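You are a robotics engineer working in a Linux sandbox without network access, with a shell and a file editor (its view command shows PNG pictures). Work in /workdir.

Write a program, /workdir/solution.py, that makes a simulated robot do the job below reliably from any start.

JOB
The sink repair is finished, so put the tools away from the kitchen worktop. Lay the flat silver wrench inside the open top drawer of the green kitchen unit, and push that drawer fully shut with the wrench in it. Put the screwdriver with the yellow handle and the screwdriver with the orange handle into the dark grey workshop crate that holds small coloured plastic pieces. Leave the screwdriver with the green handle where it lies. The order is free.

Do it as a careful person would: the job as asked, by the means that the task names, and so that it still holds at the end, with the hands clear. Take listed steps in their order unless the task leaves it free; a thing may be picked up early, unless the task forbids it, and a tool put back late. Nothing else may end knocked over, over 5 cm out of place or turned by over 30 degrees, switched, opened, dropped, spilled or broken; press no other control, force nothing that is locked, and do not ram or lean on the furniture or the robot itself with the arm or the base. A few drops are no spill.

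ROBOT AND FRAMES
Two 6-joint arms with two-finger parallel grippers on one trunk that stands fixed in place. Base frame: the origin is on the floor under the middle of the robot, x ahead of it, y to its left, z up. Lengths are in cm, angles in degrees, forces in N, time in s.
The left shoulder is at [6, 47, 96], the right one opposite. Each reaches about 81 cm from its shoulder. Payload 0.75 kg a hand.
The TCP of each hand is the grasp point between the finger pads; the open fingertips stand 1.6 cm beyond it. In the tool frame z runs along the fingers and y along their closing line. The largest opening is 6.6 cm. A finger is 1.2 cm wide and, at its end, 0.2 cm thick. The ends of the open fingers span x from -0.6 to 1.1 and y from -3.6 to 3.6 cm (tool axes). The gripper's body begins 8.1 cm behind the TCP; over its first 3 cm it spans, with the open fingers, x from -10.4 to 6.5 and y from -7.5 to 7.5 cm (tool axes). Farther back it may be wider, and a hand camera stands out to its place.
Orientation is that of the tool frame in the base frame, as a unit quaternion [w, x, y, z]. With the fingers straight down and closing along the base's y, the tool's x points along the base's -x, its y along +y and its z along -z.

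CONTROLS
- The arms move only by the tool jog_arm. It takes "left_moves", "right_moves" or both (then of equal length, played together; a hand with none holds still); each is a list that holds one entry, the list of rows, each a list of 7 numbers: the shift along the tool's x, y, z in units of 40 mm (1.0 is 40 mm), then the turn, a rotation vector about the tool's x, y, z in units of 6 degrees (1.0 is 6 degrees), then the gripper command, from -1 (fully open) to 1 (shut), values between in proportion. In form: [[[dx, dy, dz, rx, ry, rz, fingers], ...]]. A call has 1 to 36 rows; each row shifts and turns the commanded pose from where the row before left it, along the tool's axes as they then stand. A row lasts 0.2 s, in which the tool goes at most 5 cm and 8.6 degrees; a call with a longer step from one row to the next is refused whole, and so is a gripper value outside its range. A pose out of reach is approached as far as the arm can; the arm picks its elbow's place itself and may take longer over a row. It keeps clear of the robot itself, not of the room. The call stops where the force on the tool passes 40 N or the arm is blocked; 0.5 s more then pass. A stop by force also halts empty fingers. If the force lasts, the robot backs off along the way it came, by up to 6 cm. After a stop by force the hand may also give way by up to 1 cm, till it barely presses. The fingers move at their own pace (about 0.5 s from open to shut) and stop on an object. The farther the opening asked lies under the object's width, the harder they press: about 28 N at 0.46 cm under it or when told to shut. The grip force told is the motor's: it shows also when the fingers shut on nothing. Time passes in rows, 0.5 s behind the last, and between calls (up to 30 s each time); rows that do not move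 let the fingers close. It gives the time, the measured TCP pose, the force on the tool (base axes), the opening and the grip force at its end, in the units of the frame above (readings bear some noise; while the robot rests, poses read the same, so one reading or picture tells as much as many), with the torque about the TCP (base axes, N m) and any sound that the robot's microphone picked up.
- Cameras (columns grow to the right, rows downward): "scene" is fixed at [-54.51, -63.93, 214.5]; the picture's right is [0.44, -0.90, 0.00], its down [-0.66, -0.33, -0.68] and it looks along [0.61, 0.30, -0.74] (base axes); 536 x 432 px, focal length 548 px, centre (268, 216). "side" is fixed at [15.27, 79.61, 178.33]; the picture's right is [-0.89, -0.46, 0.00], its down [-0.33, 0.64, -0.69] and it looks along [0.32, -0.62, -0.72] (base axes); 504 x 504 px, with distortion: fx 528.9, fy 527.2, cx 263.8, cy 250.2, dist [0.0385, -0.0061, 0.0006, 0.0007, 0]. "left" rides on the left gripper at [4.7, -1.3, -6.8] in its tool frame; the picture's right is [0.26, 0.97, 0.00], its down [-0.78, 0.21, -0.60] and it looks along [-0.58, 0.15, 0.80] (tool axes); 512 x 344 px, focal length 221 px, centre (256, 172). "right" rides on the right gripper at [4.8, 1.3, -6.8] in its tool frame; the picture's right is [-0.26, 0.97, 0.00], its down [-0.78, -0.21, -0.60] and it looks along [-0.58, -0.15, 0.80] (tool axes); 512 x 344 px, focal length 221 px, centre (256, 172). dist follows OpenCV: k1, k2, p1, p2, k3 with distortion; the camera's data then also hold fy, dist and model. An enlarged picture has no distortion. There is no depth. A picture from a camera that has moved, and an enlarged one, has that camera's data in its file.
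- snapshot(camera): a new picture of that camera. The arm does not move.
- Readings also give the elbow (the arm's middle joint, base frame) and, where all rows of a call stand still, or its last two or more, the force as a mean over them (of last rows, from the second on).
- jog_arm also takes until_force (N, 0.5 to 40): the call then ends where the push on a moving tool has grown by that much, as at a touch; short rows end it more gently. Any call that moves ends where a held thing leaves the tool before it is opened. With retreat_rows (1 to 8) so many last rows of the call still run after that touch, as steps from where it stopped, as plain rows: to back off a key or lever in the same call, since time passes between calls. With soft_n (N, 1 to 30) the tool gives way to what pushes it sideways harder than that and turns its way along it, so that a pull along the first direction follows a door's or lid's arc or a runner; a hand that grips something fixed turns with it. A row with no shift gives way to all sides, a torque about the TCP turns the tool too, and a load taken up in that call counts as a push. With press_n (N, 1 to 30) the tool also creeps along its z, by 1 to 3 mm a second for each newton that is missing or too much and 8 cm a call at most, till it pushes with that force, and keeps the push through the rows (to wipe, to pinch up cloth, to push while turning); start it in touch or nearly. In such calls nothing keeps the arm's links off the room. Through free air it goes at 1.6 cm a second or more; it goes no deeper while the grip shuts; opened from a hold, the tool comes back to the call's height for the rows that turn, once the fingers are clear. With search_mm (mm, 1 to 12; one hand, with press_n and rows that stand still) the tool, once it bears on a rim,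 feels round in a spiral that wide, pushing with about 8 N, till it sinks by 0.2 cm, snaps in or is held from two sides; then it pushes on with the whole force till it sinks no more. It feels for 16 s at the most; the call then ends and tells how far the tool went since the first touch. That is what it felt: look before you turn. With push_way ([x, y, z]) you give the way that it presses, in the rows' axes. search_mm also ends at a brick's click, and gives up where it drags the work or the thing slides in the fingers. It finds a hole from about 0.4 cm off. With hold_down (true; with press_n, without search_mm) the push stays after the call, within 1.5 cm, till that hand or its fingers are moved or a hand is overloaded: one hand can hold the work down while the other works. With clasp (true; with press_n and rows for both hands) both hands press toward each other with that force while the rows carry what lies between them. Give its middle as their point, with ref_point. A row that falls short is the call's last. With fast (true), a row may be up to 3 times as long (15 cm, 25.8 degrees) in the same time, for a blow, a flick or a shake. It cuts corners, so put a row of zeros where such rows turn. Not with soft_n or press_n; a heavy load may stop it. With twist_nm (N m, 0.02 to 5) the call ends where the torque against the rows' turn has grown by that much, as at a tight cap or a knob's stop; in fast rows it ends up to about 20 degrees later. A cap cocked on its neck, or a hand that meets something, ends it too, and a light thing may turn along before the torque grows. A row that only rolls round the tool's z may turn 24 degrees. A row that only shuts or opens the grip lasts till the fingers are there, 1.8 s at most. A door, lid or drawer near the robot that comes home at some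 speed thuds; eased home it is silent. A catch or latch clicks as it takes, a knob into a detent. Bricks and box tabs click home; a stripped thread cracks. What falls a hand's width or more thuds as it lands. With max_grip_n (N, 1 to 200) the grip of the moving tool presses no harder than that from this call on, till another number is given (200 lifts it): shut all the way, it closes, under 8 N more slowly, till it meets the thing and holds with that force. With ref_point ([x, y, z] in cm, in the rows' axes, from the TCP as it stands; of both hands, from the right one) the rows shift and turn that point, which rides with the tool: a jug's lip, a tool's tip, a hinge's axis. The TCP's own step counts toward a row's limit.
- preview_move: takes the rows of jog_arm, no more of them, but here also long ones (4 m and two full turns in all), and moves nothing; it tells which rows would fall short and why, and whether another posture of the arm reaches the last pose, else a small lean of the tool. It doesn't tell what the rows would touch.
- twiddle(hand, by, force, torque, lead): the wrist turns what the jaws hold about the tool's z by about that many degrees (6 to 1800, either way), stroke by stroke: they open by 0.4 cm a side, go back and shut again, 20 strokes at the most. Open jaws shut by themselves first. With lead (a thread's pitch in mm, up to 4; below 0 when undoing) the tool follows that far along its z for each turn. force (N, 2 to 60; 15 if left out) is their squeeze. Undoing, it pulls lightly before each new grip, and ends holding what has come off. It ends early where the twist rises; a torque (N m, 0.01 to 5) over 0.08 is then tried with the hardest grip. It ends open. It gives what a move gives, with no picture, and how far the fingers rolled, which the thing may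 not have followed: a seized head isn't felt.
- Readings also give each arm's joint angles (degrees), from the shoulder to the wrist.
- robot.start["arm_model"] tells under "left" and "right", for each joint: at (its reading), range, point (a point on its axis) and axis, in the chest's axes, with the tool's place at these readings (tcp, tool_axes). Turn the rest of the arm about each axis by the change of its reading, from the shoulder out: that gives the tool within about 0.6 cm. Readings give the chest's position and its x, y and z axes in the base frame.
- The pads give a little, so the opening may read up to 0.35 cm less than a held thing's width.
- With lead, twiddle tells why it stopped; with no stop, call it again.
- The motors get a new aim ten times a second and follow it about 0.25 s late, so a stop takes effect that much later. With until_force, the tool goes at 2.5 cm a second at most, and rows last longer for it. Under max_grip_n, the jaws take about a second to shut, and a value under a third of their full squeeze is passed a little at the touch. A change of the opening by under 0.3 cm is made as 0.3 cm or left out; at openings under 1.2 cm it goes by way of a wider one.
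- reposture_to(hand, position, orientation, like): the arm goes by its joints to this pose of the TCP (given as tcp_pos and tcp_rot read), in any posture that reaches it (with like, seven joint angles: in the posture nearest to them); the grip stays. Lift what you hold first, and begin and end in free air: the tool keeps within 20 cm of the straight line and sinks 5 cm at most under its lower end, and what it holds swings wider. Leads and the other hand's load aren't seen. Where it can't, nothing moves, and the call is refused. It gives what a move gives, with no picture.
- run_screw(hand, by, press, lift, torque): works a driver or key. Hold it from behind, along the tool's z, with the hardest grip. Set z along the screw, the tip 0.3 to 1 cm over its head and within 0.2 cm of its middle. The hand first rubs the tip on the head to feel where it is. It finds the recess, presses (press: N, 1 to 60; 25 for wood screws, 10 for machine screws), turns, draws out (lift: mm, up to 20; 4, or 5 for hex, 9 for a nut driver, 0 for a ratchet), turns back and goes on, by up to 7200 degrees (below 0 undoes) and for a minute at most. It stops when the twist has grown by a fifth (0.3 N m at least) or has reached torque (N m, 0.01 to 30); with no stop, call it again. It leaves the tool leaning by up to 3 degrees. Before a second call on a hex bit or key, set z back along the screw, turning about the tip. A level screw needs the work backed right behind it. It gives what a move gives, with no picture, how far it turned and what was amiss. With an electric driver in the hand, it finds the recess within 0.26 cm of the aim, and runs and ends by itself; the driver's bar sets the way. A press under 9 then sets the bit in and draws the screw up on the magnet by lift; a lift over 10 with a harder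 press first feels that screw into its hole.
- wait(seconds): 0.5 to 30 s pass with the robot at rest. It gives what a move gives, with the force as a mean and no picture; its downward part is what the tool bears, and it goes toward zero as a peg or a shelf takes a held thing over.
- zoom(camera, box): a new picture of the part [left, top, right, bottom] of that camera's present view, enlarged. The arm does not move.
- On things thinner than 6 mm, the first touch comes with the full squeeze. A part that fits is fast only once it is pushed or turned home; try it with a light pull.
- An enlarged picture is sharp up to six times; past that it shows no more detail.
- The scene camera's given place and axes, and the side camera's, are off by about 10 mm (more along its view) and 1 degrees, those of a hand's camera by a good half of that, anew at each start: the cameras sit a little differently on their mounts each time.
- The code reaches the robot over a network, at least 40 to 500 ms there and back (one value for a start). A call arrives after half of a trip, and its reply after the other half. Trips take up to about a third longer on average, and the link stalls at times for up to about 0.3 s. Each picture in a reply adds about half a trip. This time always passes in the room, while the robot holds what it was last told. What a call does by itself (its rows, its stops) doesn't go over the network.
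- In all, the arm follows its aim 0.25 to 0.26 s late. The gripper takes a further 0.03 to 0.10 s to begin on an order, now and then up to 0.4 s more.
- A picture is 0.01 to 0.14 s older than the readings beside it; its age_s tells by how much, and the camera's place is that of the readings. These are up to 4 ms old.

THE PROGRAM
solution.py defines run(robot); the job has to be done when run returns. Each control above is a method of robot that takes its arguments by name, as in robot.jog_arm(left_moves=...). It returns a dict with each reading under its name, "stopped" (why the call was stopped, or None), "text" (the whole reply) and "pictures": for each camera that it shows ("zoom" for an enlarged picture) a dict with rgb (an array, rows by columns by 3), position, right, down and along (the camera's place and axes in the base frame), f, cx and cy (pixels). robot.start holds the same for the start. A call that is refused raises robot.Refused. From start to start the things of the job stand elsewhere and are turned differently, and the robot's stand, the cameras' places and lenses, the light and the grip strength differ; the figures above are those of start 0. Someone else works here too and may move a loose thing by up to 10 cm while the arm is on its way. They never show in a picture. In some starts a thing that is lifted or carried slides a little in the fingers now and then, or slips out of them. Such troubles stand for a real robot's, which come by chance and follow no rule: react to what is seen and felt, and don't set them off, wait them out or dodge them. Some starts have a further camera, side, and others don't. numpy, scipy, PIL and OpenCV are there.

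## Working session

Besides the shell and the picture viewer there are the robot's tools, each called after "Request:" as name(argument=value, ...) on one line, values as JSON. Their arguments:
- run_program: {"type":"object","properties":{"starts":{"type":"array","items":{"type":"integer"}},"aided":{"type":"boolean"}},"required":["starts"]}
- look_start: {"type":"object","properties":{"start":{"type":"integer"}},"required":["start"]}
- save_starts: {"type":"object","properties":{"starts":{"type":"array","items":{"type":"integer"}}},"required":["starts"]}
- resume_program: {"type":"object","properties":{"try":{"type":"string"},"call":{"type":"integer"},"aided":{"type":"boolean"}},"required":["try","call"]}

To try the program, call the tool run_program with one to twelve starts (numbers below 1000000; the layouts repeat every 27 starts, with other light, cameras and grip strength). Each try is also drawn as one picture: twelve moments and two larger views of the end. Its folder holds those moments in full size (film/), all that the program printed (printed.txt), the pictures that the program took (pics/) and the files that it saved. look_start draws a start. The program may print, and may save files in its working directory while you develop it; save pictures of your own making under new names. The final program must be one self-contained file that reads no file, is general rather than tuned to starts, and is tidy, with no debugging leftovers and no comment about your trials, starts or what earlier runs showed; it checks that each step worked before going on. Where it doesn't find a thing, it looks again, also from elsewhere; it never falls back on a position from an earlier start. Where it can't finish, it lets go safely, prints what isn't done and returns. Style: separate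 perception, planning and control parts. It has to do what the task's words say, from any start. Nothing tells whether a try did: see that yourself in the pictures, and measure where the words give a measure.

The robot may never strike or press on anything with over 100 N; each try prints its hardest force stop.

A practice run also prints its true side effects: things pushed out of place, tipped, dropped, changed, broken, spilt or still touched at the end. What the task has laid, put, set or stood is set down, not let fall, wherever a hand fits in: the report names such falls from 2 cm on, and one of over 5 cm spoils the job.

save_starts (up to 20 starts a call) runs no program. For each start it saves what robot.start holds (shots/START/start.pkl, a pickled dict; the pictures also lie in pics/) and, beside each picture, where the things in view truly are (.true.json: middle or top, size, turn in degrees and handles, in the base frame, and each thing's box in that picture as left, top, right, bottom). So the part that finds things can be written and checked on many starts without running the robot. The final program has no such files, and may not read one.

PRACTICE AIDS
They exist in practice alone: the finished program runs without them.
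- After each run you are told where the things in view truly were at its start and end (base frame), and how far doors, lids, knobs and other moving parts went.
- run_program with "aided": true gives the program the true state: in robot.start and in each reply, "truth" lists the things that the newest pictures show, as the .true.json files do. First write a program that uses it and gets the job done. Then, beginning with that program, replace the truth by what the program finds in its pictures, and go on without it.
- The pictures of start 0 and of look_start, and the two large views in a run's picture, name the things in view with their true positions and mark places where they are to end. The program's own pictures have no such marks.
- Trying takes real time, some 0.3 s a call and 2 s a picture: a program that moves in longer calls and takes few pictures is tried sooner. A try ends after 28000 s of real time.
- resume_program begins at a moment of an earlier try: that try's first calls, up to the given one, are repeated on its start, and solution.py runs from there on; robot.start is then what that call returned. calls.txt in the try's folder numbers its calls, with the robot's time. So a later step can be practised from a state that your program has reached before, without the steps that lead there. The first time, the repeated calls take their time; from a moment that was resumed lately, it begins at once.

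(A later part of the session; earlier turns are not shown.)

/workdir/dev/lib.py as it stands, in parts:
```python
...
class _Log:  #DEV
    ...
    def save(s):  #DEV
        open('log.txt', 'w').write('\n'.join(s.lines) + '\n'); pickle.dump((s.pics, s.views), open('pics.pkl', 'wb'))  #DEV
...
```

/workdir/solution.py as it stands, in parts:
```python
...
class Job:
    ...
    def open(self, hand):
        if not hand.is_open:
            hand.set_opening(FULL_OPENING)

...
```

Request:
run_program(starts=[2259,2287,2316,2344,2372,2401,2429])

```text
start 2259: the program ran to its end; ended at 324 s after 193 calls; force stops 0; side effects: none; picture: runs/046_start2259/film.png
truly, at the start (base frame, cm): ten millimeter wrench middle [65.7, -35.5, 91.3], turned 116.0 degrees; top kitchen unit drawer inside top [54.8, -72.9, 76.8], turned -90.0 degrees; top kitchen unit drawer middle [48.2, -72.9, 78.7], slid to 32.0 (shut 0.0, open 47.5); screwdriver middle [52.0, -5.3, 92.1], turned 82.0 degrees; scrap crate middle [72.8, 42.7, 97.2], turned -85.0 degrees; screwdriver middle [52.0, 15.7, 92.1], turned 82.0 degrees; failed print middle [62.3, 46.0, 92.8], turned -40.0 degrees; failed print middle [62.1, 37.1, 92.9], turned 10.0 degrees; failed print middle [62.4, 56.0, 92.7], turned -6.0 degrees; failed print middle [63.8, 51.4, 92.7], turned -126.0 degrees; failed print middle [64.7, 41.5, 92.8], turned 72.0 degrees; failed print middle [67.9, 48.0, 92.8], turned 37.0 degrees
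truly, at the end (base frame, cm): ten millimeter wrench middle [76.8, -65.1, 77.0], turned 5.0 degrees; top kitchen unit drawer middle [80.1, -72.9, 78.7], slid to 0.04 (shut 0.0, open 47.5); screwdriver middle [69.7, 38.6, 94.0], turned -170.0 degrees; scrap crate middle [72.6, 42.8, 97.2], turned -85.0 degrees; screwdriver middle [68.7, 52.3, 92.7], turned -83.0 degrees
truly, parts that move: top kitchen unit drawer slides from 0 (shut) to 475 (open) mm: 320 at the start, 0 to 320 on the way, 0.4 at the end; toaster browning dial turns from 0 (shut) to 250 (open) degrees: 100 at the start, 100 to 100 on the way, 100 at the end; second kitchen unit drawer slides from 0 (shut) to 475 (open) mm: 0 at the start, 0 to 0 on the way, 0 at the end; third kitchen unit drawer slides from 0 (shut) to 475 (open) mm: 0 at the start, 0 to 0 on the way, 0 at the end; toaster lever slides from 0 (shut) to 76 (open) mm: -0 at the start, -0 to -0 on the way, -0 at the end

start 2287: the program ran to its end; ended at 274 s after 165 calls; force stops 2, the hardest at 40 N; side effects: none; picture: runs/046_start2287/film.png
truly, at the start (base frame, cm): ten millimeter wrench middle [70.7, -35.4, 91.3], turned 51.0 degrees; top kitchen unit drawer inside top [54.8, -67.9, 76.8], turned -90.0 degrees; top kitchen unit drawer middle [48.2, -67.9, 78.7], slid to 32.0 (shut 0.0, open 47.5); screwdriver middle [52.0, -0.3, 92.1], turned 82.0 degrees; scrap crate middle [80.0, 49.8, 97.0], turned -6.0 degrees; screwdriver middle [52.0, 20.7, 92.1], turned 82.0 degrees; failed print middle [64.9, 42.0, 92.6], turned 73.0 degrees; failed print middle [66.6, 51.0, 92.6], turned 154.0 degrees; failed print middle [66.5, 57.8, 92.6], turned 77.0 degrees
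truly, at the end (base frame, cm): ten millimeter wrench middle [74.6, -65.0, 77.0], turned -2.0 degrees; top kitchen unit drawer middle [80.2, -67.9, 78.7], slid to 0.0 (shut 0.0, open 47.5); screwdriver middle [72.6, 58.9, 92.6], turned -102.0 degrees; scrap crate middle [80.0, 49.8, 97.0], turned -6.0 degrees; screwdriver middle [71.5, 50.7, 93.7], turned -111.0 degrees
truly, parts that move: top kitchen unit drawer slides from 0 (shut) to 475 (open) mm: 320 at the start, 0 to 320 on the way, 0 at the end; second kitchen unit drawer slides from 0 (shut) to 475 (open) mm: 0 at the start, 0 to 0 on the way, 0 at the end; toaster browning dial turns from 0 (shut) to 250 (open) degrees: 100 at the start, 100 to 100 on the way, 100 at the end; toaster lever slides from 0 (shut) to 76 (open) mm: -0 at the start, -0 to -0 on the way, -0 at the end; third kitchen unit drawer slides from 0 (shut) to 475 (open) mm: 0 at the start, 0 to 0 on the way, 0 at the end

start 2316: the program ran to its end; ended at 423 s after 212 calls; force stops 1, the hardest at 40 N; side effects: none; picture: runs/046_start2316/film.png
truly, at the start (base frame, cm): ten millimeter wrench middle [74.9, -36.1, 91.5], turned 176.0 degrees; top kitchen unit drawer inside top [54.8, -72.9, 76.8], turned -90.0 degrees; top kitchen unit drawer middle [48.2, -72.9, 78.7], slid to 32.0 (shut 0.0, open 47.5); screwdriver middle [52.0, -5.3, 92.1], turned 82.0 degrees; scrap crate middle [75.6, 39.5, 97.2], turned 173.0 degrees; screwdriver middle [52.0, 15.7, 92.1], turned 82.0 degrees; failed print middle [59.8, 44.9, 92.8], turned 145.0 degrees; failed print middle [60.8, 50.2, 92.7], turned -5.0 degrees; failed print middle [60.9, 40.1, 92.8], turned 44.0 degrees; failed print middle [61.5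, 31.4, 92.9], turned 114.0 degrees; failed print middle [65.4, 48.7, 92.7], turned -2.0 degrees; failed print middle [67.9, 41.7, 92.8], turned -24.0 degrees
truly, at the end (base frame, cm): ten millimeter wrench middle [77.8, -62.8, 77.0], turned 148.0 degrees; top kitchen unit drawer middle [80.2, -72.9, 78.7], slid to 0.0 (shut 0.0, open 47.5); screwdriver middle [73.9, 45.6, 92.7], turned 46.0 degrees; scrap crate middle [75.6, 39.5, 97.2], turned 173.0 degrees; screwdriver middle [67.3, 39.9, 93.6], turned 150.0 degrees
truly, parts that move: top kitchen unit drawer slides from 0 (shut) to 475 (open) mm: 320 at the start, 0 to 320.1 on the way, 0 at the end; toaster cancel button slides from 0 (shut) to 2 (open) mm: -0 at the start, -0 to -0 on the way, -0 at the end; toaster browning dial turns from 0 (shut) to 250 (open) degrees: 100 at the start, 100 to 100 on the way, 100 at the end; second kitchen unit drawer slides from 0 (shut) to 475 (open) mm: 0 at the start, 0 to 0 on the way, 0 at the end; toaster lever slides from 0 (shut) to 76 (open) mm: -0 at the start, -0 to -0 on the way, -0 at the end; third kitchen unit drawer slides from 0 (shut) to 475 (open) mm: 0 at the start, 0 to 0 on the way, 0 at the end

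start 2344: the program ran to its end; ended at 376 s after 253 calls; force stops 2, the hardest at 40 N; side effects: none; picture: runs/046_start2344/film.png
truly, at the start (base frame, cm): ten millimeter wrench middle [65.3, -36.6, 91.3], turned -167.0 degrees; top kitchen unit drawer inside top [54.8, -72.8, 76.8], turned -90.0 degrees; top kitchen unit drawer middle [48.2, -72.8, 78.7], slid to 32.0 (shut 0.0, open 47.5); screwdriver middle [52.0, -5.3, 92.1], turned 82.0 degrees; scrap crate middle [79.5, 47.0, 97.0], turned -178.0 degrees; screwdriver middle [52.0, 15.7, 92.1], turned 82.0 degrees; failed print middle [63.0, 49.8, 92.6], turned 155.0 degrees; failed print middle [63.0, 55.2, 92.6], turned 5.0 degrees; failed print middle [64.8, 45.2, 92.6], turned 54.0 degrees; failed print middle [66.9, 36.7, 92.6], turned 124.0 degrees; failed print middle [67.8, 54.4, 92.6], turned 8.0 degrees
truly, at the end (base frame, cm): ten millimeter wrench middle [76.1, -65.1, 77.0], turned -180.0 degrees; top kitchen unit drawer middle [80.2, -72.8, 78.7], slid to 0.0 (shut 0.0, open 47.5); screwdriver middle [71.7, 51.3, 94.9], turned 67.0 degrees; scrap crate middle [79.1, 47.0, 97.0], turned -178.0 degrees; screwdriver middle [70.7, 45.3, 93.4], turned 148.0 degrees
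truly, parts that move: top kitchen unit drawer slides from 0 (shut) to 475 (open) mm: 320 at the start, 0 to 320 on the way, 0 at the end; toaster browning dial turns from 0 (shut) to 250 (open) degrees: 100 at the start, 100 to 100 on the way, 100 at the end; second kitchen unit drawer slides from 0 (shut) to 475 (open) mm: 0 at the start, 0 to 0 on the way, 0 at the end; third kitchen unit drawer slides from 0 (shut) to 475 (open) mm: 0 at the start, 0 to 0 on the way, 0 at the end; toaster lever slides from 0 (shut) to 76 (open) mm: -0 at the start, -0 to -0 on the way, -0 at the end
While trying to put the orange screwdriver into the crate: the hand met something on its way.

start 2372: the program ran to its end; ended at 257 s after 166 calls; force stops 1, the hardest at 40 N; side effects: none; picture: runs/046_start2372/film.png
truly, at the start (base frame, cm): ten millimeter wrench middle [68.1, -23.9, 91.3], turned 88.0 degrees; top kitchen unit drawer inside top [54.8, -62.8, 76.8], turned -90.0 degrees; top kitchen unit drawer middle [48.2, -62.8, 78.7], slid to 32.0 (shut 0.0, open 47.5); screwdriver middle [52.0, 4.7, 92.1], turned 82.0 degrees; scrap crate middle [78.4, 49.4, 97.2], turned 178.0 degrees; screwdriver middle [52.0, 25.7, 92.1], turned 82.0 degrees; failed print middle [62.1, 53.2, 92.8], turned 151.0 degrees; failed print middle [63.6, 48.6, 92.8], turned 50.0 degrees; failed print middle [62.5, 58.6, 92.7], turned 1.0 degrees; failed print middle [65.1, 40.0, 92.9], turned 120.0 degrees
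truly, at the end (base frame, cm): ten millimeter wrench middle [75.8, -56.3, 77.0], turned 1.0 degrees; top kitchen unit drawer middle [80.2, -62.8, 78.7], slid to 0.0 (shut 0.0, open 47.5); screwdriver middle [71.7, 54.9, 95.0], turned -90.0 degrees; scrap crate middle [78.3, 49.4, 97.2], turned 178.0 degrees; screwdriver middle [68.5, 48.9, 93.7], turned 150.0 degrees
truly, parts that move: top kitchen unit drawer slides from 0 (shut) to 475 (open) mm: 320 at the start, 0 to 320 on the way, 0 at the end; second kitchen unit drawer slides from 0 (shut) to 475 (open) mm: 0 at the start, 0 to 0 on the way, 0 at the end; third kitchen unit drawer slides from 0 (shut) to 475 (open) mm: 0 at the start, 0 to 0 on the way, 0 at the end; toaster lever slides from 0 (shut) to 76 (open) mm: -0 at the start, -0 to -0 on the way, -0 at the end

start 2401: the program ran to its end; ended at 309 s after 170 calls; force stops 0; side effects: none; picture: runs/046_start2401/film.png
truly, at the start (base frame, cm): ten millimeter wrench middle [65.5, -25.5, 91.3], turned 90.0 degrees; top kitchen unit drawer inside top [54.8, -62.9, 76.8], turned -90.0 degrees; top kitchen unit drawer middle [48.2, -62.9, 78.7], slid to 32.0 (shut 0.0, open 47.5); screwdriver middle [52.0, 4.7, 92.1], turned 82.0 degrees; scrap crate middle [76.7, 54.9, 97.0], turned 5.0 degrees; screwdriver middle [52.0, 25.7, 92.1], turned 82.0 degrees; failed print middle [63.4, 44.4, 92.6], turned 84.0 degrees; failed print middle [63.4, 53.6, 92.6], turned 165.0 degrees; failed print middle [61.9, 60.1, 92.6], turned 88.0 degrees; failed print middle [60.5, 64.7, 92.6], turned 1.0 degrees; failed print middle [66.3, 57.9, 92.6], turned 9.0 degrees; failed print middle [68.0, 45.8, 92.6], turned -36.0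 degrees
truly, at the end (base frame, cm): ten millimeter wrench middle [75.4, -55.8, 77.0], turned 0.0 degrees; top kitchen unit drawer middle [80.2, -62.9, 78.7], slid to 0.0 (shut 0.0, open 47.5); screwdriver middle [68.4, 58.9, 93.0], turned -107.0 degrees; scrap crate middle [76.0, 55.0, 97.0], turned 6.0 degrees; screwdriver middle [68.7, 53.2, 92.6], turned 63.0 degrees; failed print middle [59.7, 64.6, 92.6], turned 2.0 degrees
truly, parts that move: top kitchen unit drawer slides from 0 (shut) to 475 (open) mm: 320 at the start, -0 to 320 on the way, 0 at the end; toaster browning dial turns from 0 (shut) to 250 (open) degrees: 100 at the start, 100 to 100 on the way, 100 at the end; toaster lever slides from 0 (shut) to 76 (open) mm: -0 at the start, -0 to -0 on the way, -0 at the end; third kitchen unit drawer slides from 0 (shut) to 475 (open) mm: 0 at the start, 0 to 0 on the way, 0 at the end

start 2429: the program ran to its end; ended at 409 s after 270 calls; force stops 1, the hardest at 40 N; side effects: none; picture: runs/046_start2429/film.png
truly, at the start (base frame, cm): ten millimeter wrench middle [64.8, -39.8, 91.3], turned 37.0 degrees; top kitchen unit drawer inside top [54.8, -72.9, 76.8], turned -90.0 degrees; top kitchen unit drawer middle [48.2, -72.9, 78.7], slid to 32.0 (shut 0.0, open 47.5); screwdriver middle [52.0, -5.3, 92.1], turned 82.0 degrees; scrap crate middle [72.4, 43.1, 97.2], turned -169.0 degrees; screwdriver middle [52.0, 15.7, 92.1], turned 82.0 degrees; failed print middle [54.9, 48.6, 92.7], turned 14.0 degrees; failed print middle [55.7, 43.2, 92.8], turned 164.0 degrees; failed print middle [58.2, 39.0, 92.8], turned 63.0 degrees; failed print middle [59.8, 48.5, 92.7], turned 17.0 degrees; failed print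 middle [64.4, 42.7, 92.8], turned -6.0 degrees; failed print middle [61.6, 30.9, 92.9], turned 133.0 degrees; failed print middle [65.8, 47.7, 92.7], turned -56.0 degrees; failed print middle [65.7, 53.0, 92.7], turned -73.0 degrees
truly, at the end (base frame, cm): ten millimeter wrench middle [75.3, -65.9, 77.0], turned -1.0 degrees; top kitchen unit drawer middle [80.2, -72.9, 78.7], slid to 0.0 (shut 0.0, open 47.5); screwdriver middle [71.7, 44.2, 92.7], turned -79.0 degrees; scrap crate middle [72.4, 43.1, 97.2], turned -169.0 degrees; screwdriver middle [63.0, 40.8, 92.8], turned -76.0 degrees; failed print middle [54.9, 48.6, 92.7], turned 14.0 degrees
truly, parts that move: top kitchen unit drawer slides from 0 (shut) to 475 (open) mm: 320 at the start, 0 to 320 on the way, 0 at the end; toaster browning dial turns from 0 (shut) to 250 (open) degrees: 100 at the start, 100 to 100 on the way, 100 at the end; third kitchen unit drawer slides from 0 (shut) to 475 (open) mm: 0 at the start, 0 to 0 on the way, 0 at the end; toaster lever slides from 0 (shut) to 76 (open) mm: -0 at the start, -0 to -0 on the way, -0 at the end
```

```bash
cd /workdir && md5sum solution.py runs/044_start1014/solution.py runs/046_start2429/solution.py && python3 - <<'EOF'
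from PIL import Image, ImageDraw
import glob
D=sorted(glob.glob('runs/045_start*'))+sorted(glob.glob('runs/046_start*'))
w,h=372,300
M=Image.new('RGB',(5*w,3*h))
for i,d in enumerate(D):
    im=Image.open(d+'/film.png').convert('RGB').crop((72,600,568,1000)).resize((w,h),Image.LANCZOS)
    ImageDraw.Draw(im).text((4,h-14),d[-4:],fill=(255,255,255))
    M.paste(im,((i%5)*w,(i//5)*h))
M.save('dev/g.png')
EOF
for d in runs/04[456]_start*; do if [ -s $d/printed.txt ]; then echo $d; sort $d/printed.txt | uniq -c; fi; done
```

```text
5a664b67d6712a42940bfbec5e50d3c0  solution.py
5a664b67d6712a42940bfbec5e50d3c0  runs/044_start1014/solution.py
5a664b67d6712a42940bfbec5e50d3c0  runs/046_start2429/solution.py
runs/044_start1014
      1 While trying to put the yellow screwdriver into the crate: it slipped out of the fingers.
runs/044_start1170
      1 While trying to put the orange screwdriver into the crate: it slipped out of the fingers.
runs/044_start1259
      1 While trying to put the yellow screwdriver into the crate: it slipped out of the fingers.
runs/045_start2143
      2 While trying to put the orange screwdriver into the crate: it slipped out of the fingers.
      3 While trying to put the yellow screwdriver into the crate: it slipped out of the fingers.
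runs/046_start2344
      1 While trying to put the orange screwdriver into the crate: the hand met something on its way.
```

View /workdir/dev/g.png

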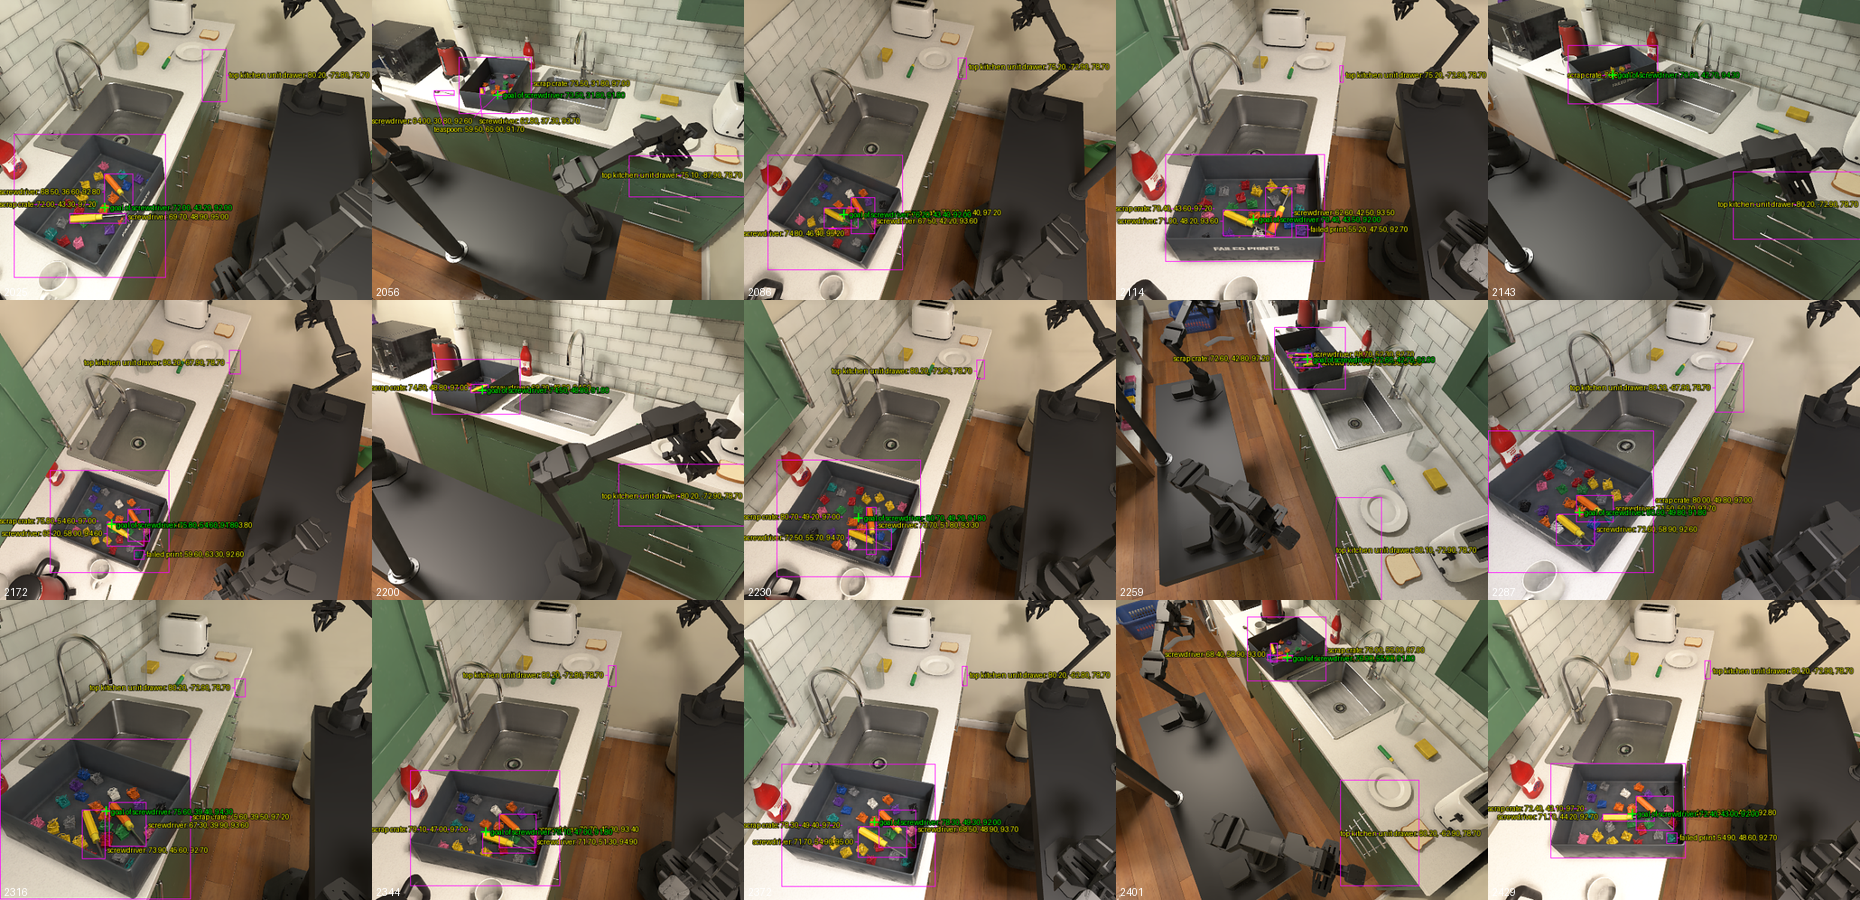

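View /workdir/runs/046_start2344/film.png

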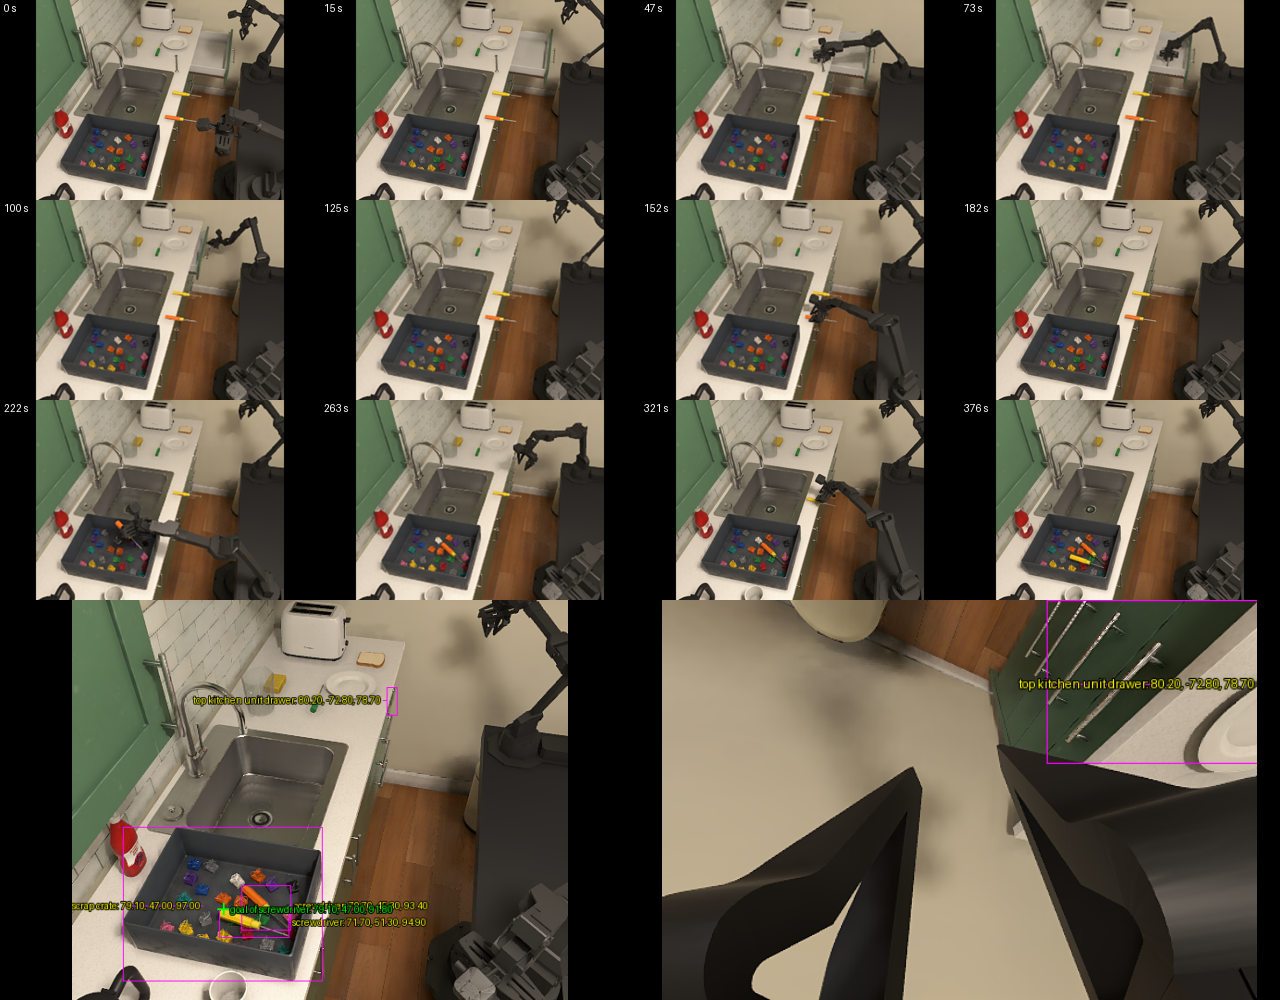

